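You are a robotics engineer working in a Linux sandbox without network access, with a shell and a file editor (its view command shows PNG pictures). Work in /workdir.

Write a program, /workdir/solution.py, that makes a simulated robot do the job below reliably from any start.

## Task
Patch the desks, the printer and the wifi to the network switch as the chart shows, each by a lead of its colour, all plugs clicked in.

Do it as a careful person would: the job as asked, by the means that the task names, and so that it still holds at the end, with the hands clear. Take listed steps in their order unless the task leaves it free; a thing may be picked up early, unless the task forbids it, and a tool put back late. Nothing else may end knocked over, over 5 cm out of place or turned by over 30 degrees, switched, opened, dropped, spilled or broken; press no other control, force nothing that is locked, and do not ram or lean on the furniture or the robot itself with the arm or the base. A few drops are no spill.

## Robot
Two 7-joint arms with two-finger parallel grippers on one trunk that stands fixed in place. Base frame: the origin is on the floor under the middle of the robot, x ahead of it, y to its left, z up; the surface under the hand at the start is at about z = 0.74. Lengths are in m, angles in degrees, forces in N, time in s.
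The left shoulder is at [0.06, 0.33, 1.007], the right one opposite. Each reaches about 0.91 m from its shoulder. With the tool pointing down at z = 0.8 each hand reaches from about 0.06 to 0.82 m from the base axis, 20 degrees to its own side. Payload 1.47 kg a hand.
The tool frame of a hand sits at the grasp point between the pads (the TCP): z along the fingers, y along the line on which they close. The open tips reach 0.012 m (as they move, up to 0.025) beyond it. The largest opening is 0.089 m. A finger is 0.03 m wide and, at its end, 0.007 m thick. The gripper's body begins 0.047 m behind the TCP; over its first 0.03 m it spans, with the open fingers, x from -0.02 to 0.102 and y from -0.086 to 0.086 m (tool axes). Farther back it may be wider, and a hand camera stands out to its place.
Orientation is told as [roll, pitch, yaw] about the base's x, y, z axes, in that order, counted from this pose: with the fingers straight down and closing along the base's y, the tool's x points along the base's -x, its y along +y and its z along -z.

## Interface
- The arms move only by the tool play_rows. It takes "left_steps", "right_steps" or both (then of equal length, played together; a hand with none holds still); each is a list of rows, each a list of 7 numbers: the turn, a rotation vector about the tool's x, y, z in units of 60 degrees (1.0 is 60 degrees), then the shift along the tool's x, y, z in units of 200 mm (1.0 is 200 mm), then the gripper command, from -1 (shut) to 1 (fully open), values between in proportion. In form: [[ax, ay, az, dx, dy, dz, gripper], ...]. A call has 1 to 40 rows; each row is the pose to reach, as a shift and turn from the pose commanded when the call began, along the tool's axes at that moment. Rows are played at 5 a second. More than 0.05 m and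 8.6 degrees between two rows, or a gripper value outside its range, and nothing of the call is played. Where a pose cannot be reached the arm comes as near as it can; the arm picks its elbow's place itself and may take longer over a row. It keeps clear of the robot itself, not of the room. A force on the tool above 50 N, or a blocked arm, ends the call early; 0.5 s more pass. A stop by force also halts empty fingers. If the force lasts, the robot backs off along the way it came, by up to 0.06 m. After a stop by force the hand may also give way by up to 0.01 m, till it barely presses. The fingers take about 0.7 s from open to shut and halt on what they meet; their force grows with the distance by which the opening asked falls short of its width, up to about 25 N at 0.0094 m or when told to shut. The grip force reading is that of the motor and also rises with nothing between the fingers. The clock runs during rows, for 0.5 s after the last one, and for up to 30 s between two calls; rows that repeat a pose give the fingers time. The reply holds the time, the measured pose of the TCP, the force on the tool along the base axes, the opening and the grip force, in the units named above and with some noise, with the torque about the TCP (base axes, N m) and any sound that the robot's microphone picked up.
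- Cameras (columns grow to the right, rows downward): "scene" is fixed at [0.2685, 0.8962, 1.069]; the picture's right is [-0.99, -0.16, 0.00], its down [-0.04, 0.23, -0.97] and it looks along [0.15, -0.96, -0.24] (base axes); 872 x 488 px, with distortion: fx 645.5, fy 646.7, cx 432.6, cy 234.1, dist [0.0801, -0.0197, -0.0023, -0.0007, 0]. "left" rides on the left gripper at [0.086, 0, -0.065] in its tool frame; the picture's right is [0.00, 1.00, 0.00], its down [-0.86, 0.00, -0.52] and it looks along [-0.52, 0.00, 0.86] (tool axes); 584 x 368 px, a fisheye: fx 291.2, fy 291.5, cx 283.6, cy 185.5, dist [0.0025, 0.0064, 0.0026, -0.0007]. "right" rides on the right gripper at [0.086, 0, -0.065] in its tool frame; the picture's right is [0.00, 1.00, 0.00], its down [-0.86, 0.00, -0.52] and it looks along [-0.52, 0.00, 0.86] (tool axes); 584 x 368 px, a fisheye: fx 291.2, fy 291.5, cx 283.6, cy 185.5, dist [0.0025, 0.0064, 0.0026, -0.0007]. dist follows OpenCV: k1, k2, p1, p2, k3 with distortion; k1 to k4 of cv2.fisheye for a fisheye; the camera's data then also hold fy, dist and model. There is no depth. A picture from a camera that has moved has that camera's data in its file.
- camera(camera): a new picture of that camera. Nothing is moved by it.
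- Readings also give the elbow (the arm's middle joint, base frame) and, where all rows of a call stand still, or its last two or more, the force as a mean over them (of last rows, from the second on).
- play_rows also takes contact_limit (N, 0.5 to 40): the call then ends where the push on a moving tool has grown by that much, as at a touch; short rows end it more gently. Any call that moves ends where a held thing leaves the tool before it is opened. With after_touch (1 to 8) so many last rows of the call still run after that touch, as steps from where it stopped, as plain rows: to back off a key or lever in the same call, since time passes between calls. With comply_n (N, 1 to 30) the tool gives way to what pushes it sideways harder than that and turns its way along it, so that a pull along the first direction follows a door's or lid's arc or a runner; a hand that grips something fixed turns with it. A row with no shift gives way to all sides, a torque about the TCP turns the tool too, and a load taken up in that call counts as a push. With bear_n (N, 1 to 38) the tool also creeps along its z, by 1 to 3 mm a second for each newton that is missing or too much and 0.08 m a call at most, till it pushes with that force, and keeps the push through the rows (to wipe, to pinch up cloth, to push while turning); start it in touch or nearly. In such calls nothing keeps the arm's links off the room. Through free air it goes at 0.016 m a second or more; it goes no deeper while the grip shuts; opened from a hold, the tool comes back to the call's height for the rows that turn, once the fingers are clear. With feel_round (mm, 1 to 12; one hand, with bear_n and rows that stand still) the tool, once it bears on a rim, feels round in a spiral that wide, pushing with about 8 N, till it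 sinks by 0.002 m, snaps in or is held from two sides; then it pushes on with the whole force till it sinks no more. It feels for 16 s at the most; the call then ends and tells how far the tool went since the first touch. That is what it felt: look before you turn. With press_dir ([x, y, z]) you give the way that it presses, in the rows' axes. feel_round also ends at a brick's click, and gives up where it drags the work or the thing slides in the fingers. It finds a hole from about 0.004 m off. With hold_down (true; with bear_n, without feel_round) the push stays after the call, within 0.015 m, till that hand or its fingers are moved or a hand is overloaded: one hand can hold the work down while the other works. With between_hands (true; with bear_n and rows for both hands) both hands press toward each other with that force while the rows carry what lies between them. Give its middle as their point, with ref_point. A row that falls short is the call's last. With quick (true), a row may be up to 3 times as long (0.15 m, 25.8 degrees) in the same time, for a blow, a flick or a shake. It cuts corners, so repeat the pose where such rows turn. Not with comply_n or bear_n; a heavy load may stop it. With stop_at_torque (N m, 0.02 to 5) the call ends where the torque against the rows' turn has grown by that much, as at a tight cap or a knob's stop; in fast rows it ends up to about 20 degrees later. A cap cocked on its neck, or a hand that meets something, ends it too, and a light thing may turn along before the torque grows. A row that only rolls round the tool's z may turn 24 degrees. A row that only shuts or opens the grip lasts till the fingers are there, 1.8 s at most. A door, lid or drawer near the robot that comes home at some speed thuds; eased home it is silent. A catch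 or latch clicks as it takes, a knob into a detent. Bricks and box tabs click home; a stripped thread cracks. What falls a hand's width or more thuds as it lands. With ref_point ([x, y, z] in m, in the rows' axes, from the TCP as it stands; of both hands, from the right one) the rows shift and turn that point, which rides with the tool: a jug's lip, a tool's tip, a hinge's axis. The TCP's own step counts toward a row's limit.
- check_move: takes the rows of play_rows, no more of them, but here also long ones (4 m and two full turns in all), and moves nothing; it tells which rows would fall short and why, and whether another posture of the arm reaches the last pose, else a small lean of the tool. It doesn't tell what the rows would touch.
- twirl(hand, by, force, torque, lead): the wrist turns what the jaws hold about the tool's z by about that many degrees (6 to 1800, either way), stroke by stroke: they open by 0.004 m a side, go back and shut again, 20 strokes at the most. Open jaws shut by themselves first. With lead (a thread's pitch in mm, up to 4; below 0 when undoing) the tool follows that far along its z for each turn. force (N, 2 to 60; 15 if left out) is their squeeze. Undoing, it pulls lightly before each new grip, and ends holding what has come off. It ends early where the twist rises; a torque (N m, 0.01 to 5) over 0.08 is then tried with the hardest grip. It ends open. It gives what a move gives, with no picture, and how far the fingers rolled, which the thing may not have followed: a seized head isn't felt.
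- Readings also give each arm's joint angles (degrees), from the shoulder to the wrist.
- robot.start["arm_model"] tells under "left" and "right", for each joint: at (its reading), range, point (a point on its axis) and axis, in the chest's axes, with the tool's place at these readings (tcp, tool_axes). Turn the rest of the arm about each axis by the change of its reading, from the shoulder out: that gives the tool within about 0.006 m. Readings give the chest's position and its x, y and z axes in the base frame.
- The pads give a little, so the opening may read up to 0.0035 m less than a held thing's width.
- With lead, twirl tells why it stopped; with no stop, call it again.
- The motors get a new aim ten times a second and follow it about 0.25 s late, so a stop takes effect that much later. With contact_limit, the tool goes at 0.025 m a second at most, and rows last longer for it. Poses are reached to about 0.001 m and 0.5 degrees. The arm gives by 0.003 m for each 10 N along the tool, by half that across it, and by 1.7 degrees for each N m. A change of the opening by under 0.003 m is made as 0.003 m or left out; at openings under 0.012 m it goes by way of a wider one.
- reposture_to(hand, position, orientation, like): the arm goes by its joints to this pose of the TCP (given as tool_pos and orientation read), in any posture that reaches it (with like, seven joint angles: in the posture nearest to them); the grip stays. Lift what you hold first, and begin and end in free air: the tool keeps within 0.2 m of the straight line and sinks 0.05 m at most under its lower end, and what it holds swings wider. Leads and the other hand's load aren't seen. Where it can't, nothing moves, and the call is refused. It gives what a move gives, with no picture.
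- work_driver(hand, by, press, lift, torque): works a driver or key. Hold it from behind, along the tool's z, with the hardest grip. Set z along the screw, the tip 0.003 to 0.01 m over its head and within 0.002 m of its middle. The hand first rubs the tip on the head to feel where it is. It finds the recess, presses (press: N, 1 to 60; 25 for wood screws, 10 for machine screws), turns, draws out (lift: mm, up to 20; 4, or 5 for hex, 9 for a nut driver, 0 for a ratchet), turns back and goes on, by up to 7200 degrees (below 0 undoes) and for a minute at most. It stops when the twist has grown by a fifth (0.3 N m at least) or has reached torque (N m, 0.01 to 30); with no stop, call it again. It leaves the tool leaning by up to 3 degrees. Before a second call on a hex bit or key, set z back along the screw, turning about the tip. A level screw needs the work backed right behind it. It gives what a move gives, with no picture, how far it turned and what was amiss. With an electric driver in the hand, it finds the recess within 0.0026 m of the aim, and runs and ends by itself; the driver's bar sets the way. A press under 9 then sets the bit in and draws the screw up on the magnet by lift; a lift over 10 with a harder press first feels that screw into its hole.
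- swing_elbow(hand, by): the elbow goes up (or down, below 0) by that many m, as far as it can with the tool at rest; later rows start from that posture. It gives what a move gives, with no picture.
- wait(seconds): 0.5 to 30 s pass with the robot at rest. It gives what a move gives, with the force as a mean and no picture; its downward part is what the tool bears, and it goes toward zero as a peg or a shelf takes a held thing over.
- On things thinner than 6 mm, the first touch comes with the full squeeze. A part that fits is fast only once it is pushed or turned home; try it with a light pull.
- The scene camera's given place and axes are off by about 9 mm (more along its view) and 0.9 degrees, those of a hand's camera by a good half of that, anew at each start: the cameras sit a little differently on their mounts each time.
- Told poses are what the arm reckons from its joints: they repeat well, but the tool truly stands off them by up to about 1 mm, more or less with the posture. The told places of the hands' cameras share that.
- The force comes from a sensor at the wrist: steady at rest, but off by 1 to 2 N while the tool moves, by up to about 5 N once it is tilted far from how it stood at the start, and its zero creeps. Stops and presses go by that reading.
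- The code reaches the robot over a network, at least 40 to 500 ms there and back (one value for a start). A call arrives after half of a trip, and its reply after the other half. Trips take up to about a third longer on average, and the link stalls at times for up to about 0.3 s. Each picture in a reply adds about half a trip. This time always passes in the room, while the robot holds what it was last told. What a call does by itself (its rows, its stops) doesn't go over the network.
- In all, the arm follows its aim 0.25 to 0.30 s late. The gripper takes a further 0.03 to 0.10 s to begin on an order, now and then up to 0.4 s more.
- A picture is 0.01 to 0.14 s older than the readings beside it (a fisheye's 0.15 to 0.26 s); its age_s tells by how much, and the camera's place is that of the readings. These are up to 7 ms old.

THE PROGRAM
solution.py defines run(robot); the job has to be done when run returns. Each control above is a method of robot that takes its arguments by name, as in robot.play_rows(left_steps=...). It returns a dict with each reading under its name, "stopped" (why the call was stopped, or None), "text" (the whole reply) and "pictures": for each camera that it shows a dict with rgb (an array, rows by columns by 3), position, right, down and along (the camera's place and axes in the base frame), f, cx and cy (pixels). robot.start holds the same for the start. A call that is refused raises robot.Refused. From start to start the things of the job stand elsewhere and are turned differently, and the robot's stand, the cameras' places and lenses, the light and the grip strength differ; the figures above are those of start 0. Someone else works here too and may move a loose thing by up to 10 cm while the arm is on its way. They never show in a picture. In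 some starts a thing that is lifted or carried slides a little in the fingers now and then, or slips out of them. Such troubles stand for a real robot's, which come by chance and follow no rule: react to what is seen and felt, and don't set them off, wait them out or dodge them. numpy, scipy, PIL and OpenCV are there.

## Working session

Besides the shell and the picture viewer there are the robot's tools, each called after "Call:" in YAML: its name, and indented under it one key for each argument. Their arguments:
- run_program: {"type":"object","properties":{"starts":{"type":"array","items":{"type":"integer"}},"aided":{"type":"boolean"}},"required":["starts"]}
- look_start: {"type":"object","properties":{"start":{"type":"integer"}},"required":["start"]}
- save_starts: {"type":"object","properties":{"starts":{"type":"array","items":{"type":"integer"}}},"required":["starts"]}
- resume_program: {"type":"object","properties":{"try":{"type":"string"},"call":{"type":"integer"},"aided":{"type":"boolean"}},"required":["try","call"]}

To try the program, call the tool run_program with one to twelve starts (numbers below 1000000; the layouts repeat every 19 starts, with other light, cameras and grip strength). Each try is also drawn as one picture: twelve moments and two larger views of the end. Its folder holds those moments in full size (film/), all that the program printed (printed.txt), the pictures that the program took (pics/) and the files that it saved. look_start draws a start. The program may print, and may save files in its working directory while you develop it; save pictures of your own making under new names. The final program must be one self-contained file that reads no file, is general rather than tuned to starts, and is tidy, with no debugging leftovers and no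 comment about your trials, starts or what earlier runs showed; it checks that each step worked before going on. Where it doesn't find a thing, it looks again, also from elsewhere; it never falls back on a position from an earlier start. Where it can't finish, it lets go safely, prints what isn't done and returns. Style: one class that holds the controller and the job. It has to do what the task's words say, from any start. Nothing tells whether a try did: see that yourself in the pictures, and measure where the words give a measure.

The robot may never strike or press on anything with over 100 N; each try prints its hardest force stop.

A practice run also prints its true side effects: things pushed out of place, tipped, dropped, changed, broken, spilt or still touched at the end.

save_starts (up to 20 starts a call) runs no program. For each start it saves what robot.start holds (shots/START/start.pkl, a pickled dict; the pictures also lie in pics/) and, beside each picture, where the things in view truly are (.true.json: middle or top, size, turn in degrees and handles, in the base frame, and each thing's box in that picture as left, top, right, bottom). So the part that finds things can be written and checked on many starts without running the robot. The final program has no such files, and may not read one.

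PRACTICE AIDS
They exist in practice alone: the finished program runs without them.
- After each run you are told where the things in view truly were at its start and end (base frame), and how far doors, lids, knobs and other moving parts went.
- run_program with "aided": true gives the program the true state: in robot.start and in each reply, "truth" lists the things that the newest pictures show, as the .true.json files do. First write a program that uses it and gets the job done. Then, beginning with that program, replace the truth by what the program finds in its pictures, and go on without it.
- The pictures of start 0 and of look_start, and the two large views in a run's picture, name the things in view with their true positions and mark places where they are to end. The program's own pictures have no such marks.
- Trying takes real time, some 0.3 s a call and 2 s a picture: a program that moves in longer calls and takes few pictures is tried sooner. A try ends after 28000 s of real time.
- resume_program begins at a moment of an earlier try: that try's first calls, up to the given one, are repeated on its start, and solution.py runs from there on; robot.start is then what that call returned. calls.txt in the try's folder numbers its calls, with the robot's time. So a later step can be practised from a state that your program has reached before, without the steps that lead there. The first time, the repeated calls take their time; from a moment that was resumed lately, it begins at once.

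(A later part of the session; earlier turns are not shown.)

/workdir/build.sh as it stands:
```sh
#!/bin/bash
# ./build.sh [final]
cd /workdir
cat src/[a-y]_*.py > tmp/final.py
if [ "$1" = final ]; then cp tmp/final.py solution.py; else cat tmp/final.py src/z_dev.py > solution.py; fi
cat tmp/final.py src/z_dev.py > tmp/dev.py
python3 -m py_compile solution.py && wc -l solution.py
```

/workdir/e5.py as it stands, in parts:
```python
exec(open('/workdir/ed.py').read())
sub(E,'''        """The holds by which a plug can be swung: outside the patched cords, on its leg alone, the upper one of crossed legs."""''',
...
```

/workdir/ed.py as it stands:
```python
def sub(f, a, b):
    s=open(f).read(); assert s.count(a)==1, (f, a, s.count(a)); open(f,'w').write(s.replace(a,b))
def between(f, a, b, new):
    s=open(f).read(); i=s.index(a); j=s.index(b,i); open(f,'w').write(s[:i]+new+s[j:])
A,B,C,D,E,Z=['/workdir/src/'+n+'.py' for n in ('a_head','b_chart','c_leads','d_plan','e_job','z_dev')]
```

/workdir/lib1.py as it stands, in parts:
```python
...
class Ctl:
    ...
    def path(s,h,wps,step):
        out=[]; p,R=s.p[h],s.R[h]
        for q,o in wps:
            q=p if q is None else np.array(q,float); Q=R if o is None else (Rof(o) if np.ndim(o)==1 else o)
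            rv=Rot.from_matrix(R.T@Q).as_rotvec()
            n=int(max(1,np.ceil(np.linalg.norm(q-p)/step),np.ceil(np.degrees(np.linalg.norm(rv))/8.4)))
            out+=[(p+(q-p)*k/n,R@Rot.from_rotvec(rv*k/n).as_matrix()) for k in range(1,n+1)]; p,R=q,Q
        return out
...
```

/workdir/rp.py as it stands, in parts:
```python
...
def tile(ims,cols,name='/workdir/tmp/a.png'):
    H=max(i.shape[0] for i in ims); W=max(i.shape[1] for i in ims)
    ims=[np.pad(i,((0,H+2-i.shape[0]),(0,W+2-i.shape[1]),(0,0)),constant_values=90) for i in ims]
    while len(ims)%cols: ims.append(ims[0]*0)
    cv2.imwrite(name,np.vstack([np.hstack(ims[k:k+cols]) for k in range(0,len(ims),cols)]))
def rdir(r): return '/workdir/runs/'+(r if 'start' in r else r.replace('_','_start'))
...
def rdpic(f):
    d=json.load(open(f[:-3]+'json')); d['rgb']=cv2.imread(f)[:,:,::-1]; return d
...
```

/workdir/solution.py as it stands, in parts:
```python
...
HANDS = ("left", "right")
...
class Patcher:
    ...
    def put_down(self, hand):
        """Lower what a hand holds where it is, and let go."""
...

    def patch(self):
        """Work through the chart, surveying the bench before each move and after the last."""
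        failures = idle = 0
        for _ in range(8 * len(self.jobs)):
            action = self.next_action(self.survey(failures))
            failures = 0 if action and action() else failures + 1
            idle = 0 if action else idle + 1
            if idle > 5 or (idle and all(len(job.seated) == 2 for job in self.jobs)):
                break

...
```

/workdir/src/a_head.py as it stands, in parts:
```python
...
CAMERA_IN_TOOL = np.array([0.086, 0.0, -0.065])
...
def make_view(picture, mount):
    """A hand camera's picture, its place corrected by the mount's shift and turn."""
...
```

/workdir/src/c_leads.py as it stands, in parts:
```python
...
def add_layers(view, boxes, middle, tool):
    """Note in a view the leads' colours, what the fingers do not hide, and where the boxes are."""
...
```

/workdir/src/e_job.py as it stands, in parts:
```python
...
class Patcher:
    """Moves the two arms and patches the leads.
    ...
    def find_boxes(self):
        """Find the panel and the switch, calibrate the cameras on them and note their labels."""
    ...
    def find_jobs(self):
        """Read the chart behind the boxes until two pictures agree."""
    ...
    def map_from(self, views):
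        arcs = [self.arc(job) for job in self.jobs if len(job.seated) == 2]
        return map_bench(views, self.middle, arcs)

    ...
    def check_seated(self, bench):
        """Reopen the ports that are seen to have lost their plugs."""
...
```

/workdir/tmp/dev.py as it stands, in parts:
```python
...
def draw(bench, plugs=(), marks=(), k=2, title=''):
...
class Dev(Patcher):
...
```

```bash
cd /workdir && grep -l Traceback runs/02[6-9]_*/out.txt runs/03*/out.txt | while read f; do echo $f $(grep -A40 Traceback $f | grep -E "Error" | head -1); done; cat > tmp/e.py <<'EOF'
exec(open('/workdir/ed.py').read())
sub(E, '''    def patch(self):
''', '''    def attempt(self, action):
        """Carry out an action and tell whether it worked; if the robot refuses a move, lay down what is held."""
        try:
            return action()
        except self.robot.Refused:
            for hand in filter(self.holding, HANDS):
                self.put_down(hand)
            return False

    def patch(self):
''')
sub(E, "failures = 0 if action and action() else failures + 1", "failures = 0 if action and self.attempt(action) else failures + 1")
EOF
python3 tmp/e.py && ./build.sh final && cp -r src old/src_033 && python3 lint.py && grep -nE "open\(|pickle|import os|truth|start [0-9]|trial" solution.py; tail -42 solution.py; df -h /workdir | tail -1
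```

```text
runs/026_start53/out.txt if s.step >= 26: raise KeyError('limit')
runs/027_start72/out.txt if s.step >= (16 if DROPS else 32): raise KeyError('limit')
runs/028_start1914/out.txt if s.step >= (20 if DROPS else 36): raise KeyError('limit')
runs/028_start91/out.txt if s.step >= (20 if DROPS else 36): raise KeyError('limit')
runs/028_start93/out.txt if s.step >= (20 if DROPS else 36): raise KeyError('limit')
runs/030_start105/out.txt if s.step >= s.cap: raise KeyError('limit')
runs/030_start95/out.txt if s.step >= s.cap: raise KeyError('limit')
1855 solution.py
unused def __init__
attrs never read {None}
1855 lines; {100: 216, 110: 95, 120: 0, 130: 0, 140: 0}
                options.append((lead.cost, len(options), functools.partial(self.patch_lead, bench, lead, others)))
            elif lead.job:
                options.append((lead.cost, len(options), functools.partial(self.unplug, bench, lead.job)))
            if (lead.woven or not lead.pickup) and not lead.job and (plan := self.plan_move(bench, lead, others)):
                options.append((lead.cost + plan.cost, len(options), functools.partial(self.drag, plan)))
        return min(options)[2] if options else None

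    def attempt(self, action):
        """Carry out an action and tell whether it worked; if the robot refuses a move, lay down what is held."""
        try:
            return action()
        except self.robot.Refused:
            for hand in filter(self.holding, HANDS):
                self.put_down(hand)
            return False

    def patch(self):
        """Work through the chart, surveying the bench before each move and after the last."""
        failures = idle = 0
        for _ in range(8 * len(self.jobs)):
            action = self.next_action(self.survey(failures))
            failures = 0 if action and self.attempt(action) else failures + 1
            idle = 0 if action else idle + 1
            if idle > 5 or (idle and all(len(job.seated) == 2 for job in self.jobs)):
                break

    def run(self):
        if not self.find_boxes():
            print("Not done: the panel and the switch were not found.")
        elif not self.find_jobs():
            print("Not done: the chart could not be read.")
        else:
            self.patch()
        self.park()
        for job in self.jobs:
            if len(job.seated) < 2:
                print(f"Not done: the {COLOURS[job.colour]} lead from panel port {job.ports['panel'] + 1} "
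                      f"to switch port {job.ports['switch'] + 1}.")


def run(robot):
    Patcher(robot).run()
/dev/vda        252G   16G   66G  19% /
```

Call:
run_program:
  starts: [171,172,174,175,176,179,181,183,184,185,187]

```text
start 171: the program ran to its end; ended at 1633 s after 1000 calls; force stops 0; side effects: none; picture: runs/033_start171/film.png
truly, at the start (base frame, m): blue patch lead middle [0.292, 0.065, 0.743]; blue plug middle [0.411, 0.107, 0.746], turned -79.0 degrees; blue plug middle [0.419, 0.068, 0.746], turned -79.0 degrees; blue patch lead middle [0.311, -0.146, 0.743]; blue plug middle [0.432, -0.162, 0.746], turned -107.0 degrees; blue plug middle [0.434, -0.178, 0.746], turned -100.0 degrees; blue patch lead middle [0.338, 0.355, 0.743]; blue plug middle [0.463, 0.361, 0.746], turned -94.0 degrees; blue plug middle [0.463, 0.343, 0.746], turned -88.0 degrees; green patch lead middle [0.34, 0.001, 0.748]; green plug middle [0.457, -0.039, 0.747], turned 77.0 degrees; green plug middle [0.435, -0.078, 0.746], turned 45.0 degrees; green patch lead middle [0.399, 0.152, 0.743]; green plug middle [0.524, 0.135, 0.746], turned -104.0 degrees; green plug middle [0.514, 0.097, 0.746], turned -104.0 degrees; green patch lead middle [0.463, -0.288, 0.743]
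truly, at the end (base frame, m): blue patch lead middle [0.451, 0.119, 0.761]; blue plug middle [0.538, 0.283, 0.78], turned -89.0 degrees; blue plug middle [0.538, -0.042, 0.78], turned -91.0 degrees; blue patch lead middle [0.45, 0.064, 0.766]; blue plug middle [0.538, 0.227, 0.78], turned -89.0 degrees; blue plug middle [0.538, -0.098, 0.78], turned -91.0 degrees; blue patch lead middle [0.429, 0.133, 0.768]; blue plug middle [0.538, 0.255, 0.78], turned -89.0 degrees; blue plug middle [0.538, 0.013, 0.78], turned -90.0 degrees; green patch lead middle [0.469, 0.008, 0.768]; green plug middle [0.538, 0.171, 0.78], turned 92.0 degrees; green plug middle [0.538, -0.154, 0.78], turned 89.0 degrees; green patch lead middle [0.425, 0.094, 0.763]; green plug middle [0.538, 0.199, 0.78], turned -89.0 degrees; green plug middle [0.538, -0.014, 0.78], turned -91.0 degrees; green patch lead middle [0.425, 0.037, 0.767]

start 172: the program ran to its end; ended at 1679 s after 999 calls; force stops 0; side effects: none; picture: runs/033_start172/film.png
truly, at the start (base frame, m): blue patch lead middle [0.41, 0.197, 0.743]; blue plug middle [0.532, 0.199, 0.746], turned -97.0 degrees; blue plug middle [0.537, 0.164, 0.746], turned -98.0 degrees; blue patch lead middle [0.574, -0.141, 0.743]; blue plug middle [0.658, -0.16, 0.746], turned -58.0 degrees; blue plug middle [0.679, -0.194, 0.746], turned -58.0 degrees; blue patch lead middle [0.527, 0.464, 0.743]; blue plug middle [0.65, 0.498, 0.746], turned -83.0 degrees; blue plug middle [0.654, 0.458, 0.746], turned -83.0 degrees; green patch lead middle [0.431, 0.008, 0.743]; green plug middle [0.553, 0.045, 0.746], turned -82.0 degrees; green plug middle [0.558, 0.005, 0.746], turned -82.0 degrees; green patch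 lead middle [0.487, 0.222, 0.747]; green plug middle [0.61, 0.241, 0.746], turned -91.0 degrees; green plug middle [0.609, 0.201, 0.746], turned -91.0 degrees; green patch lead middle [0.443, -0.224, 0.743]
truly, at the end (base frame, m): blue patch lead middle [0.551, 0.219, 0.77]; blue plug middle [0.638, 0.383, 0.78], turned -89.0 degrees; blue plug middle [0.638, 0.058, 0.781], turned -90.0 degrees; blue patch lead middle [0.556, 0.17, 0.771]; blue plug middle [0.638, 0.327, 0.78], turned -88.0 degrees; blue plug middle [0.638, 0.001, 0.78], turned -90.0 degrees; blue patch lead middle [0.529, 0.235, 0.768]; blue plug middle [0.638, 0.355, 0.78], turned -89.0 degrees; blue plug middle [0.638, 0.113, 0.779], turned -90.0 degrees; green patch lead middle [0.549, 0.108, 0.76]; green plug middle [0.637, 0.27, 0.78], turned -87.0 degrees; green plug middle [0.637, -0.054, 0.78], turned -91.0 degrees; green patch lead middle [0.524, 0.135, 0.761]; green plug middle [0.638, 0.243, 0.78], turned -89.0 degrees; green plug middle [0.638, 0.03, 0.779], turned -91.0 degrees; green patch lead middle [0.525, 0.19, 0.76]

start 174: the program ran to its end; ended at 1906 s after 921 calls; force stops 0; side effects: none; picture: runs/033_start174/film.png
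truly, at the start (base frame, m): blue patch lead middle [0.462, 0.081, 0.743]; blue plug middle [0.585, 0.116, 0.746], turned -83.0 degrees; blue plug middle [0.589, 0.077, 0.746], turned -80.0 degrees; blue patch lead middle [0.463, -0.17, 0.743]; blue plug middle [0.587, -0.141, 0.746], turned -86.0 degrees; blue plug middle [0.59, -0.181, 0.746], turned -86.0 degrees; blue patch lead middle [0.387, 0.311, 0.743]; blue plug middle [0.493, 0.382, 0.746], turned -65.0 degrees; blue plug middle [0.51, 0.345, 0.746], turned -65.0 degrees; green patch lead middle [0.442, -0.04, 0.744]; green plug middle [0.562, -0.061, 0.746], turned -110.0 degrees; green plug middle [0.56, -0.098, 0.746], turned -110.0 degrees; green patch lead middle [0.459, 0.185, 0.743]; green plug middle [0.586, 0.195, 0.746], turned -95.0 degrees; green plug middle [0.582, 0.155, 0.746], turned -93.0 degrees; green patch lead middle [0.528, -0.219, 0.743]
truly, at the end (base frame, m): blue patch lead middle [0.55, 0.118, 0.762]; blue plug middle [0.637, 0.282, 0.779], turned -87.0 degrees; blue plug middle [0.638, -0.042, 0.78], turned -91.0 degrees; blue patch lead middle [0.55, 0.063, 0.765]; blue plug middle [0.638, 0.227, 0.78], turned -88.0 degrees; blue plug middle [0.638, -0.098, 0.78], turned -91.0 degrees; blue patch lead middle [0.529, 0.134, 0.765]; blue plug middle [0.638, 0.255, 0.78], turned -89.0 degrees; blue plug middle [0.637, 0.014, 0.78], turned -90.0 degrees; green patch lead middle [0.551, 0.008, 0.76]; green plug middle [0.638, 0.171, 0.779], turned -89.0 degrees; green plug middle [0.638, -0.155, 0.78], turned -91.0 degrees; green patch lead middle [0.525, 0.091, 0.763]; green plug middle [0.638, 0.199, 0.78], turned -90.0 degrees; green plug middle [0.638, -0.014, 0.78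], turned -90.0 degrees; green patch lead middle [0.525, 0.027, 0.767]

start 175: the program ran to its end; ended at 1649 s after 974 calls; force stops 0; side effects: none; picture: runs/033_start175/film.png
truly, at the start (base frame, m): blue patch lead middle [0.486, 0.079, 0.743]; blue plug middle [0.61, 0.106, 0.746], turned -86.0 degrees; blue plug middle [0.612, 0.066, 0.746], turned -86.0 degrees; blue patch lead middle [0.477, -0.161, 0.743]; blue plug middle [0.603, -0.145, 0.746], turned -91.0 degrees; blue plug middle [0.602, -0.185, 0.746], turned -92.0 degrees; blue patch lead middle [0.559, 0.42, 0.743]; blue plug middle [0.677, 0.374, 0.746], turned -120.0 degrees; blue plug middle [0.657, 0.34, 0.746], turned -120.0 degrees; green patch lead middle [0.429, -0.068, 0.743]; green plug middle [0.556, -0.067, 0.746], turned -99.0 degrees; green plug middle [0.55, -0.106, 0.746], turned -99.0 degrees; green patch lead middle [0.431, 0.17, 0.743]; green plug middle [0.554, 0.202, 0.746], turned -84.0 degrees; green plug middle [0.558, 0.163, 0.746], turned -84.0 degrees; green patch lead middle [0.525, -0.306, 0.743]
truly, at the end (base frame, m): blue patch lead middle [0.549, 0.063, 0.765]; blue plug middle [0.637, 0.226, 0.78], turned -87.0 degrees; blue plug middle [0.638, -0.098, 0.78], turned -91.0 degrees; blue patch lead middle [0.551, 0.119, 0.763]; blue plug middle [0.638, 0.283, 0.78], turned -88.0 degrees; blue plug middle [0.638, -0.042, 0.78], turned -91.0 degrees; blue patch lead middle [0.529, 0.134, 0.766]; blue plug middle [0.638, 0.255, 0.78], turned -89.0 degrees; blue plug middle [0.638, 0.013, 0.78], turned -90.0 degrees; green patch lead middle [0.525, 0.088, 0.762]; green plug middle [0.638, 0.199, 0.78], turned -89.0 degrees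; green plug middle [0.638, -0.014, 0.78], turned -91.0 degrees; green patch lead middle [0.549, 0.006, 0.761]; green plug middle [0.638, 0.171, 0.78], turned -87.0 degrees; green plug middle [0.638, -0.154, 0.78], turned -92.0 degrees; green patch lead middle [0.525, 0.037, 0.764]

start 176: the program ran to its end; ended at 1582 s after 930 calls; force stops 0; side effects: none; picture: runs/033_start176/film.png
truly, at the start (base frame, m): blue patch lead middle [0.445, 0.12, 0.744]; blue plug middle [0.566, 0.164, 0.746], turned -79.0 degrees; blue plug middle [0.568, 0.125, 0.746], turned -78.0 degrees; blue patch lead middle [0.447, -0.102, 0.743]; blue plug middle [0.572, -0.079, 0.746], turned -88.0 degrees; blue plug middle [0.573, -0.119, 0.746], turned -88.0 degrees; blue patch lead middle [0.394, 0.453, 0.743]; blue plug middle [0.507, 0.396, 0.746], turned -125.0 degrees; blue plug middle [0.484, 0.364, 0.746], turned -126.0 degrees; green patch lead middle [0.458, -0.006, 0.743]; green plug middle [0.584, 0.006, 0.746], turned -94.0 degrees; green plug middle [0.582, -0.034, 0.746], turned -94.0 degrees; green patch lead middle [0.442, 0.235, 0.743]; green plug middle [0.569, 0.242, 0.746], turned -96.0 degrees; green plug middle [0.565, 0.202, 0.746], turned -96.0 degrees; green patch lead middle [0.503, -0.204, 0.743]
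truly, at the end (base frame, m): blue patch lead middle [0.55, 0.168, 0.761]; blue plug middle [0.638, 0.332, 0.78], turned -88.0 degrees; blue plug middle [0.638, 0.007, 0.78], turned -91.0 degrees; blue patch lead middle [0.551, 0.114, 0.762]; blue plug middle [0.638, 0.277, 0.78], turned -88.0 degrees; blue plug middle [0.638, -0.049, 0.78], turned -91.0 degrees; blue patch lead middle [0.529, 0.183, 0.766]; blue plug middle [0.638, 0.305, 0.78], turned -89.0 degrees; blue plug middle [0.638, 0.063, 0.78], turned -90.0 degrees; green patch lead middle [0.55, 0.059, 0.762]; green plug middle [0.638, 0.221, 0.78], turned -89.0 degrees; green plug middle [0.638, -0.104, 0.78], turned -92.0 degrees; green patch lead middle [0.525, 0.143, 0.762]; green plug middle [0.638, 0.248, 0.78], turned -88.0 degrees; green plug middle [0.638, 0.035, 0.78], turned -91.0 degrees; green patch lead middle [0.524, 0.086, 0.768]

start 179: the program ran to its end; ended at 2258 s after 1134 calls; force stops 0; side effects: none; picture: runs/033_start179/film.png
truly, at the start (base frame, m): blue patch lead middle [0.291, 0.147, 0.743]; blue plug middle [0.415, 0.181, 0.746], turned -83.0 degrees; blue plug middle [0.416, 0.126, 0.746], turned -90.0 degrees; blue patch lead middle [0.449, -0.272, 0.743]; blue plug middle [0.553, -0.199, 0.746], turned -64.0 degrees; blue plug middle [0.57, -0.235, 0.746], turned -64.0 degrees; blue patch lead middle [0.377, 0.349, 0.743]; blue plug middle [0.486, 0.414, 0.746], turned -68.0 degrees; blue plug middle [0.501, 0.377, 0.746], turned -68.0 degrees; green patch lead middle [0.311, 0.017, 0.747]; green plug middle [0.435, -0.017, 0.747], turned -114.0 degrees; green plug middle [0.414, -0.056, 0.747], turned -116.0 degrees; green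 patch lead middle [0.365, 0.128, 0.744]; green plug middle [0.488, 0.161, 0.746], turned -81.0 degrees; green plug middle [0.491, 0.122, 0.746], turned -85.0 degrees; green patch lead middle [0.307, -0.151, 0.743]
truly, at the end (base frame, m): blue patch lead middle [0.45, 0.169, 0.766]; blue plug middle [0.538, 0.333, 0.78], turned -88.0 degrees; blue plug middle [0.538, 0.008, 0.78], turned -91.0 degrees; blue patch lead middle [0.45, 0.115, 0.767]; blue plug middle [0.538, 0.277, 0.78], turned -89.0 degrees; blue plug middle [0.538, -0.048, 0.78], turned -91.0 degrees; blue patch lead middle [0.429, 0.184, 0.765]; blue plug middle [0.538, 0.305, 0.78], turned -89.0 degrees; blue plug middle [0.538, 0.063, 0.78], turned -90.0 degrees; green patch lead middle [0.425, 0.087, 0.765]; green plug middle [0.538, 0.193, 0.78], turned -89.0 degrees; green plug middle [0.538, -0.02, 0.78], turned -91.0 degrees; green patch lead middle [0.426, 0.142, 0.758]; green plug middle [0.538, 0.249, 0.78], turned -89.0 degrees; green plug middle [0.538, 0.036, 0.78], turned -92.0 degrees; green patch lead middle [0.45, 0.058, 0.763]

start 181: the program ran to its end; ended at 1688 s after 1043 calls; force stops 0; side effects: none; picture: runs/033_start181/film.png
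truly, at the start (base frame, m): blue patch lead middle [0.419, 0.067, 0.743]; blue plug middle [0.541, 0.105, 0.746], turned -81.0 degrees; blue plug middle [0.546, 0.066, 0.746], turned -82.0 degrees; blue patch lead middle [0.407, -0.217, 0.743]; blue plug middle [0.499, -0.13, 0.746], turned -55.0 degrees; blue plug middle [0.522, -0.163, 0.746], turned -55.0 degrees; blue patch lead middle [0.528, 0.296, 0.758]; blue plug middle [0.621, 0.379, 0.748], turned -138.0 degrees; blue plug middle [0.643, 0.346, 0.747], turned -71.0 degrees; green patch lead middle [0.452, -0.074, 0.743]; green plug middle [0.577, -0.048, 0.746], turned -87.0 degrees; green plug middle [0.579, -0.088, 0.746], turned -87.0 degrees; green patch lead middle [0.432, 0.143, 0.743]; green plug middle [0.553, 0.181, 0.746], turned -81.0 degrees; green plug middle [0.559, 0.142, 0.746], turned -81.0 degrees; green patch lead middle [0.537, -0.258, 0.743]
truly, at the end (base frame, m): blue patch lead middle [0.55, 0.12, 0.764]; blue plug middle [0.638, 0.283, 0.779], turned -89.0 degrees; blue plug middle [0.638, -0.042, 0.78], turned -91.0 degrees; blue patch lead middle [0.55, 0.064, 0.769]; blue plug middle [0.638, 0.227, 0.78], turned -88.0 degrees; blue plug middle [0.638, -0.098, 0.78], turned -91.0 degrees; blue patch lead middle [0.545, 0.134, 0.775]; blue plug middle [0.638, 0.255, 0.78], turned 91.0 degrees; blue plug middle [0.638, 0.014, 0.78], turned 89.0 degrees; green patch lead middle [0.551, 0.009, 0.76]; green plug middle [0.638, 0.171, 0.779], turned -90.0 degrees; green plug middle [0.638, -0.154, 0.78], turned -91.0 degrees; green patch lead middle [0.525, 0.091, 0.761]; green plug middle [0.638, 0.199, 0.78], turned -88.0 degrees; green plug middle [0.638, -0.014, 0.78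], turned -91.0 degrees; green patch lead middle [0.525, 0.036, 0.767]

start 183: the program ran to its end; ended at 3437 s after 2151 calls; force stops 0; side effects: net red lead8 is still touched; picture: runs/033_start183/film.png
truly, at the start (base frame, m): blue patch lead middle [0.334, 0.085, 0.743]; blue plug middle [0.457, 0.114, 0.746], turned -85.0 degrees; blue plug middle [0.46, 0.075, 0.746], turned -86.0 degrees; blue patch lead middle [0.366, -0.17, 0.744]; blue plug middle [0.49, -0.145, 0.746], turned -84.0 degrees; blue plug middle [0.493, -0.183, 0.746], turned -89.0 degrees; blue patch lead middle [0.454, 0.291, 0.746]; blue plug middle [0.546, 0.374, 0.746], turned -50.0 degrees; blue plug middle [0.571, 0.343, 0.746], turned -50.0 degrees; green patch lead middle [0.346, -0.072, 0.746]; green plug middle [0.466, -0.044, 0.75], turned 108.0 degrees; green plug middle [0.471, -0.073, 0.746], turned 88.0 degrees; green patch lead middle [0.337, 0.173, 0.743]; green plug middle [0.463, 0.194, 0.746], turned -89.0 degrees; green plug middle [0.463, 0.154, 0.746], turned -90.0 degrees; green patch lead middle [0.362, -0.231, 0.743]
truly, at the end (base frame, m): blue patch lead middle [0.45, 0.119, 0.763]; blue plug middle [0.538, 0.282, 0.78], turned -88.0 degrees; blue plug middle [0.538, -0.042, 0.78], turned -92.0 degrees; blue patch lead middle [0.449, 0.062, 0.76]; blue plug middle [0.538, 0.227, 0.78], turned -88.0 degrees; blue plug middle [0.538, -0.098, 0.78], turned -92.0 degrees; blue patch lead middle [0.429, 0.137, 0.766]; blue plug middle [0.537, 0.254, 0.78], turned -87.0 degrees; blue plug middle [0.538, 0.014, 0.78], turned -91.0 degrees; green patch lead middle [0.425, 0.093, 0.762]; green plug middle [0.538, 0.199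, 0.78], turned -89.0 degrees; green plug middle [0.537, -0.014, 0.78], turned -92.0 degrees; green patch lead middle [0.449, 0.009, 0.762]; green plug middle [0.538, 0.171, 0.78], turned -88.0 degrees; green plug middle [0.538, -0.154, 0.78], turned -92.0 degrees; green patch lead middle [0.425, 0.036, 0.761]
Not done: the red lead from panel port 8 to switch port 6.

start 184: the program ran to its end; ended at 2823 s after 1492 calls; force stops 0; side effects: none; picture: runs/033_start184/film.png
truly, at the start (base frame, m): blue patch lead middle [0.367, 0.151, 0.748]; blue plug middle [0.48, 0.096, 0.747], turned -126.0 degrees; blue plug middle [0.447, 0.047, 0.748], turned -136.0 degrees; blue patch lead middle [0.472, -0.178, 0.743]; blue plug middle [0.594, -0.143, 0.746], turned -83.0 degrees; blue plug middle [0.599, -0.182, 0.746], turned -83.0 degrees; blue patch lead middle [0.529, 0.339, 0.743]; blue plug middle [0.653, 0.365, 0.746], turned -87.0 degrees; blue plug middle [0.655, 0.325, 0.746], turned -87.0 degrees; green patch lead middle [0.429, -0.068, 0.743]; green plug middle [0.554, -0.05, 0.746], turned -91.0 degrees; green plug middle [0.554, -0.09, 0.746], turned -91.0 degrees; green patch lead middle [0.432, 0.139, 0.746]; green plug middle [0.55, 0.123, 0.747], turned -107.0 degrees; green plug middle [0.56, 0.143, 0.746], turned -84.0 degrees; green patch lead middle [0.43, -0.26, 0.743]
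truly, at the end (base frame, m): blue patch lead middle [0.548, 0.12, 0.765]; blue plug middle [0.638, 0.283, 0.78], turned -88.0 degrees; blue plug middle [0.638, -0.042, 0.779], turned -92.0 degrees; blue patch lead middle [0.551, 0.063, 0.761]; blue plug middle [0.638, 0.227, 0.78], turned -89.0 degrees; blue plug middle [0.638, -0.098, 0.78], turned -92.0 degrees; blue patch lead middle [0.528, 0.136, 0.764]; blue plug middle [0.638, 0.255, 0.78], turned -89.0 degrees; blue plug middle [0.638, 0.014, 0.78], turned -92.0 degrees; green patch lead middle [0.548, 0.008, 0.764]; green plug middle [0.637, 0.17, 0.78], turned -87.0 degrees; green plug middle [0.638, -0.154, 0.78], turned -93.0 degrees; green patch lead middle [0.538, 0.098, 0.772]; green plug middle [0.638, -0.015, 0.78], turned -90.0 degrees; green plug middle [0.637, 0.199, 0.78], turned -89.0 degrees; green patch lead middle [0.526, 0.036, 0.761]

start 185: the program ran to its end; ended at 1765 s after 1012 calls; force stops 0; side effects: none; picture: runs/033_start185/film.png
truly, at the start (base frame, m): blue patch lead middle [0.348, 0.092, 0.743]; blue plug middle [0.473, 0.116, 0.746], turned -88.0 degrees; blue plug middle [0.474, 0.076, 0.746], turned -88.0 degrees; blue patch lead middle [0.346, -0.171, 0.743]; blue plug middle [0.469, -0.141, 0.746], turned -85.0 degrees; blue plug middle [0.473, -0.181, 0.746], turned -85.0 degrees; blue patch lead middle [0.332, 0.354, 0.743]; blue plug middle [0.458, 0.355, 0.746], turned -98.0 degrees; blue plug middle [0.453, 0.315, 0.746], turned -98.0 degrees; green patch lead middle [0.316, -0.105, 0.743]; green plug middle [0.429, -0.048, 0.746], turned -72.0 degrees; green plug middle [0.442, -0.086, 0.746], turned -72.0 degrees;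 green patch lead middle [0.328, 0.184, 0.743]; green plug middle [0.455, 0.194, 0.746], turned -95.0 degrees; green plug middle [0.451, 0.154, 0.746], turned -95.0 degrees; green patch lead middle [0.443, -0.283, 0.743]
truly, at the end (base frame, m): blue patch lead middle [0.474, 0.122, 0.773]; blue plug middle [0.538, 0.283, 0.78], turned 92.0 degrees; blue plug middle [0.538, -0.043, 0.779], turned 89.0 degrees; blue patch lead middle [0.451, 0.064, 0.759]; blue plug middle [0.538, 0.227, 0.78], turned -88.0 degrees; blue plug middle [0.538, -0.098, 0.78], turned -91.0 degrees; blue patch lead middle [0.429, 0.135, 0.766]; blue plug middle [0.538, 0.255, 0.78], turned -90.0 degrees; blue plug middle [0.538, 0.014, 0.78], turned -91.0 degrees; green patch lead middle [0.425, 0.036, 0.763]; green plug middle [0.538, 0.143, 0.78], turned -90.0 degrees; green plug middle [0.538, -0.071, 0.78], turned -90.0 degrees; green patch lead middle [0.45, 0.009, 0.761]; green plug middle [0.538, 0.171, 0.78], turned -88.0 degrees; green plug middle [0.538, -0.154, 0.78], turned -92.0 degrees; green patch lead middle [0.426, 0.089, 0.767]

start 187: the program ran to its end; ended at 1466 s after 812 calls; force stops 0; side effects: none; picture: runs/033_start187/film.png
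truly, at the start (base frame, m): blue patch lead middle [0.271, 0.103, 0.745]; blue plug middle [0.398, 0.08, 0.746], turned -108.0 degrees; blue plug middle [0.38, 0.04, 0.746], turned -109.0 degrees; blue patch lead middle [0.296, -0.174, 0.743]; blue plug middle [0.418, -0.139, 0.746], turned -82.0 degrees; blue plug middle [0.422, -0.173, 0.746], turned -80.0 degrees; blue patch lead middle [0.437, 0.364, 0.743]; blue plug middle [0.564, 0.366, 0.746], turned -98.0 degrees; blue plug middle [0.558, 0.326, 0.746], turned -98.0 degrees; green patch lead middle [0.392, -0.105, 0.743]; green plug middle [0.494, -0.116, 0.746], turned -69.0 degrees; green plug middle [0.508, -0.154, 0.746], turned -69.0 degrees; green patch lead middle [0.368, 0.141, 0.743]; green plug middle [0.494, 0.17, 0.746], turned -85.0 degrees; green plug middle [0.493, 0.13, 0.746], turned -86.0 degrees; green patch lead middle [0.349, -0.212, 0.746]
truly, at the end (base frame, m): blue patch lead middle [0.45, 0.063, 0.762]; blue plug middle [0.537, 0.227, 0.779], turned -88.0 degrees; blue plug middle [0.538, -0.098, 0.78], turned -91.0 degrees; blue patch lead middle [0.449, 0.12, 0.766]; blue plug middle [0.538, 0.283, 0.779], turned -89.0 degrees; blue plug middle [0.538, -0.042, 0.78], turned -92.0 degrees; blue patch lead middle [0.429, 0.133, 0.767]; blue plug middle [0.538, 0.255, 0.78], turned -89.0 degrees; blue plug middle [0.538, 0.013, 0.78], turned -90.0 degrees; green patch lead middle [0.438, 0.117, 0.765]; green plug middle [0.538, 0.199, 0.78], turned -89.0 degrees; green plug middle [0.538, -0.015, 0.78], turned -90.0 degrees; green patch lead middle [0.449, 0.008, 0.765]; green plug middle [0.537, 0.171, 0.78], turned -88.0 degrees; green plug middle [0.538, -0.154, 0.78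], turned -92.0 degrees; green patch lead middle [0.425, 0.036, 0.762]
```

View /workdir/runs/033_start183/film.png

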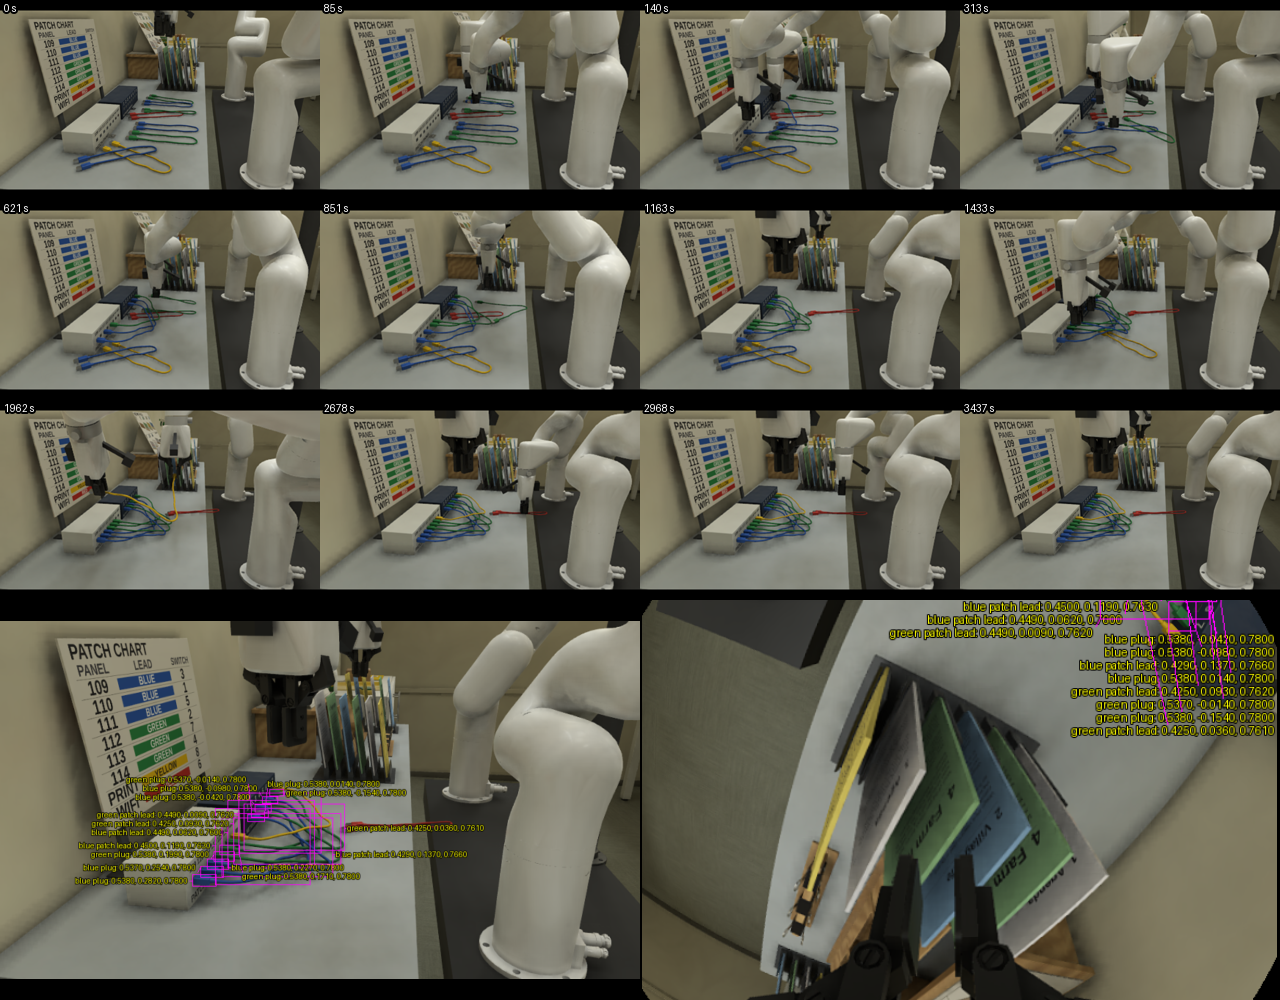

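```bash
cd /workdir; ls runs/033_start183 runs/033_start183/film; ls runs/033_start183/pics | wc -l; ls runs/033_start183/pics | head -8; ls runs/033_start183/pics | tail -4; head -5 runs/033_start183/calls.txt | cut -c1-300; sed -n 60,75p runs/033_start183/calls.txt | cut -c1-300; cat rp.py
```

```text
runs/033_start183:
calls.txt
film
film.png
pics
printed.txt
solution.py

runs/033_start183/film:
00_0s.png
01_85s.png
02_140s.png
03_313s.png
04_621s.png
05_851s.png
06_1163s.png
07_1433s.png
08_1962s.png
09_2678s.png
10_2968s.png
11_3437s.png
1434
000_left.json
000_left.png
000_right.json
000_right.png
000_scene.json
000_scene.png
002_left.json
002_left.png
981_left.json
981_left.png
982_right.json
982_right.png
1 1.8 s play_rows
2 1.9 s camera
3 2.1 s camera
4 4.1 s play_rows
5 4.3 s camera
60 84.9 s camera
61 85.9 s play_rows
62 90.1 s play_rows
63 91.4 s play_rows
64 94.6 s play_rows
65 97.9 s play_rows
66 101.4 s play_rows
67 104.6 s play_rows
68 112.4 s play_rows
69 113.2 s play_rows
70 113.4 s camera
71 115.4 s play_rows
72 117.8 s play_rows
73 119.1 s play_rows
74 120.5 s play_rows
75 121.4 s play_rows
import glob
exec(''.join(open(f).read() for f in sorted(glob.glob('/workdir/src/[a-z]_*.py'))))
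import json,glob
def tile(ims,cols,name='/workdir/tmp/a.png'):
    H=max(i.shape[0] for i in ims); W=max(i.shape[1] for i in ims)
    ims=[np.pad(i,((0,H+2-i.shape[0]),(0,W+2-i.shape[1]),(0,0)),constant_values=90) for i in ims]
    while len(ims)%cols: ims.append(ims[0]*0)
    cv2.imwrite(name,np.vstack([np.hstack(ims[k:k+cols]) for k in range(0,len(ims),cols)]))
def rdir(r): return '/workdir/runs/'+(r if 'start' in r else r.replace('_','_start'))
def pics(r,hand): return sorted(glob.glob(f'{rdir(r)}/pics/*_{hand}.png'))
def rdpic(f):
    d=json.load(open(f[:-3]+'json')); d['rgb']=cv2.imread(f)[:,:,::-1]; return d
def rgb_of(r,e):
    if 'png' in e: return cv2.imdecode(e['png'],1)
    for f in pics(r,e['hand']):
        if np.allclose(json.load(open(f[:-3]+'json'))['position'],e['pic']['position'],atol=6e-5) and abs(json.load(open(f[:-3]+'json'))['age_s']-e['pic']['age_s'])<1e-3: return rdpic(f)['rgb']
def load(r,step):
    D=pickle.load(open(f'{rdir(r)}/step{step:02d}.pkl','rb')); st=D['state']
    p=Dev.__new__(Dev); p.tried=[]; p.moves=[]; p.in_hand=None; vars(p).update(st); p.opening=dict.fromkeys(HANDS,0.014); p.plugs=[]; p.marks=[]; V=[]
    for e in D['shots']:
        v=make_view({**e['pic'],'rgb':rgb_of(r,e)},p.mounts[e['hand']]); v.hand=e['hand']; v.opening=e['opening']; v.n=e['n']
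        V.append(add_layers(v,p.boxes,p.middle,e['tool']))
    return p,V
```

```bash
cd /workdir && cat > fp.py <<'EOF'
exec(open('/workdir/rp.py').read())
CAM = np.array([[0, 1, 0], [-0.856, 0, -0.517], [-0.517, 0, 0.856]]).T
def allpics(r):
    fs = [f for f in glob.glob(f'{rdir(r)}/pics/*.png') if not os.path.basename(f).startswith('000')]
    return sorted([(int(os.path.basename(f).split('_')[0]), os.path.basename(f).split('_')[1][:-4], f) for f in fs])
def tool_of(v):
    A = v.told_axes @ CAM.T
    return np.array([*(v.told_centre - A @ CAMERA_IN_TOOL), *Rotation.from_matrix(A @ np.diag([-1., 1, -1])).as_euler('xyz', degrees=True)])
def setup(r):
    P = allpics(r); it = iter(P)
    p = Dev.__new__(Dev); p.tried = []; p.moves = []; p.in_hand = None; p.opening = dict.fromkeys(HANDS, 0.014); p.plugs = []; p.marks = []
    p.mounts = {h: np.zeros(6) for h in HANDS}; p.labels = {}; p.jobs = []; p.middle = None
    def look(hand):
        n, h, f = next(it); assert h == hand
        v = make_view(rdpic(f), p.mounts[h]); v.hand = h; v.opening = 0.014; return v
    p.look = look; p.move = p.travel = lambda *a, **k: True
    Patcher.find_boxes(p); Patcher.find_jobs(p); del p.look, p.move, p.travel
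    S = []; k = 11
    while k + 10 <= len(P):
        g = P[k:k + 10]
        if all(g[i][1] == 'left' and g[i + 1][1] == 'right' and g[i + 1][0] == g[i][0] + 1 for i in range(0, 10, 2)): S.append(g); k += 10
        else: k += 1
    return p, S
def views_of(p, g):
    V = []
    for n, h, f in g:
        v = make_view(rdpic(f), p.mounts[h]); v.hand = h; v.opening = 0.014; V.append(add_layers(v, p.boxes, p.middle, tool_of(v)))
    return V
def seat(p, b):
    for j in p.jobs: j.seated = {'panel', 'switch'}
    p.check_seated(b)
EOF
cat > t52.py <<'EOF'
exec(open('/workdir/fp.py').read())
r = sys.argv[1]; p, S = setup(r); print(len(S), 'surveys', [g[0][0] for g in S], p.middle)
ims = []
for k in map(int, sys.argv[4:]):
    b = p.map_from(views_of(p, S[k])); im = draw(b, title=f'{r} {k}')
    ims.append(cv2.resize(im, None, fx=float(sys.argv[3]), fy=float(sys.argv[3]), interpolation=cv2.INTER_AREA))
tile(ims, int(sys.argv[2]))
EOF
python3 t52.py 033_183 4 0.45 3 4 5 6 7 8 9 10 11 12 13 14 20 26 34 -1
```

```text
63 surveys [31, 128, 164, 271, 304, 381, 457, 490, 523, 555, 661, 696, 728, 753, 787, 818, 851, 937, 969, 1000, 1032, 1156, 1188, 1263, 1287, 1311, 1334, 1357, 1382, 1414, 1437, 1461, 1484, 1508, 1532, 1556, 1582, 1605, 1629, 1653, 1677, 1701, 1728, 1751, 1774, 1797, 1822, 1845, 1871, 1894, 1919, 1943, 1967, 1991, 2014, 2038, 2064, 2087, 2111, 2136, 2160, 2185, 2212] [0.549  0.0501 0.74  ]
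```

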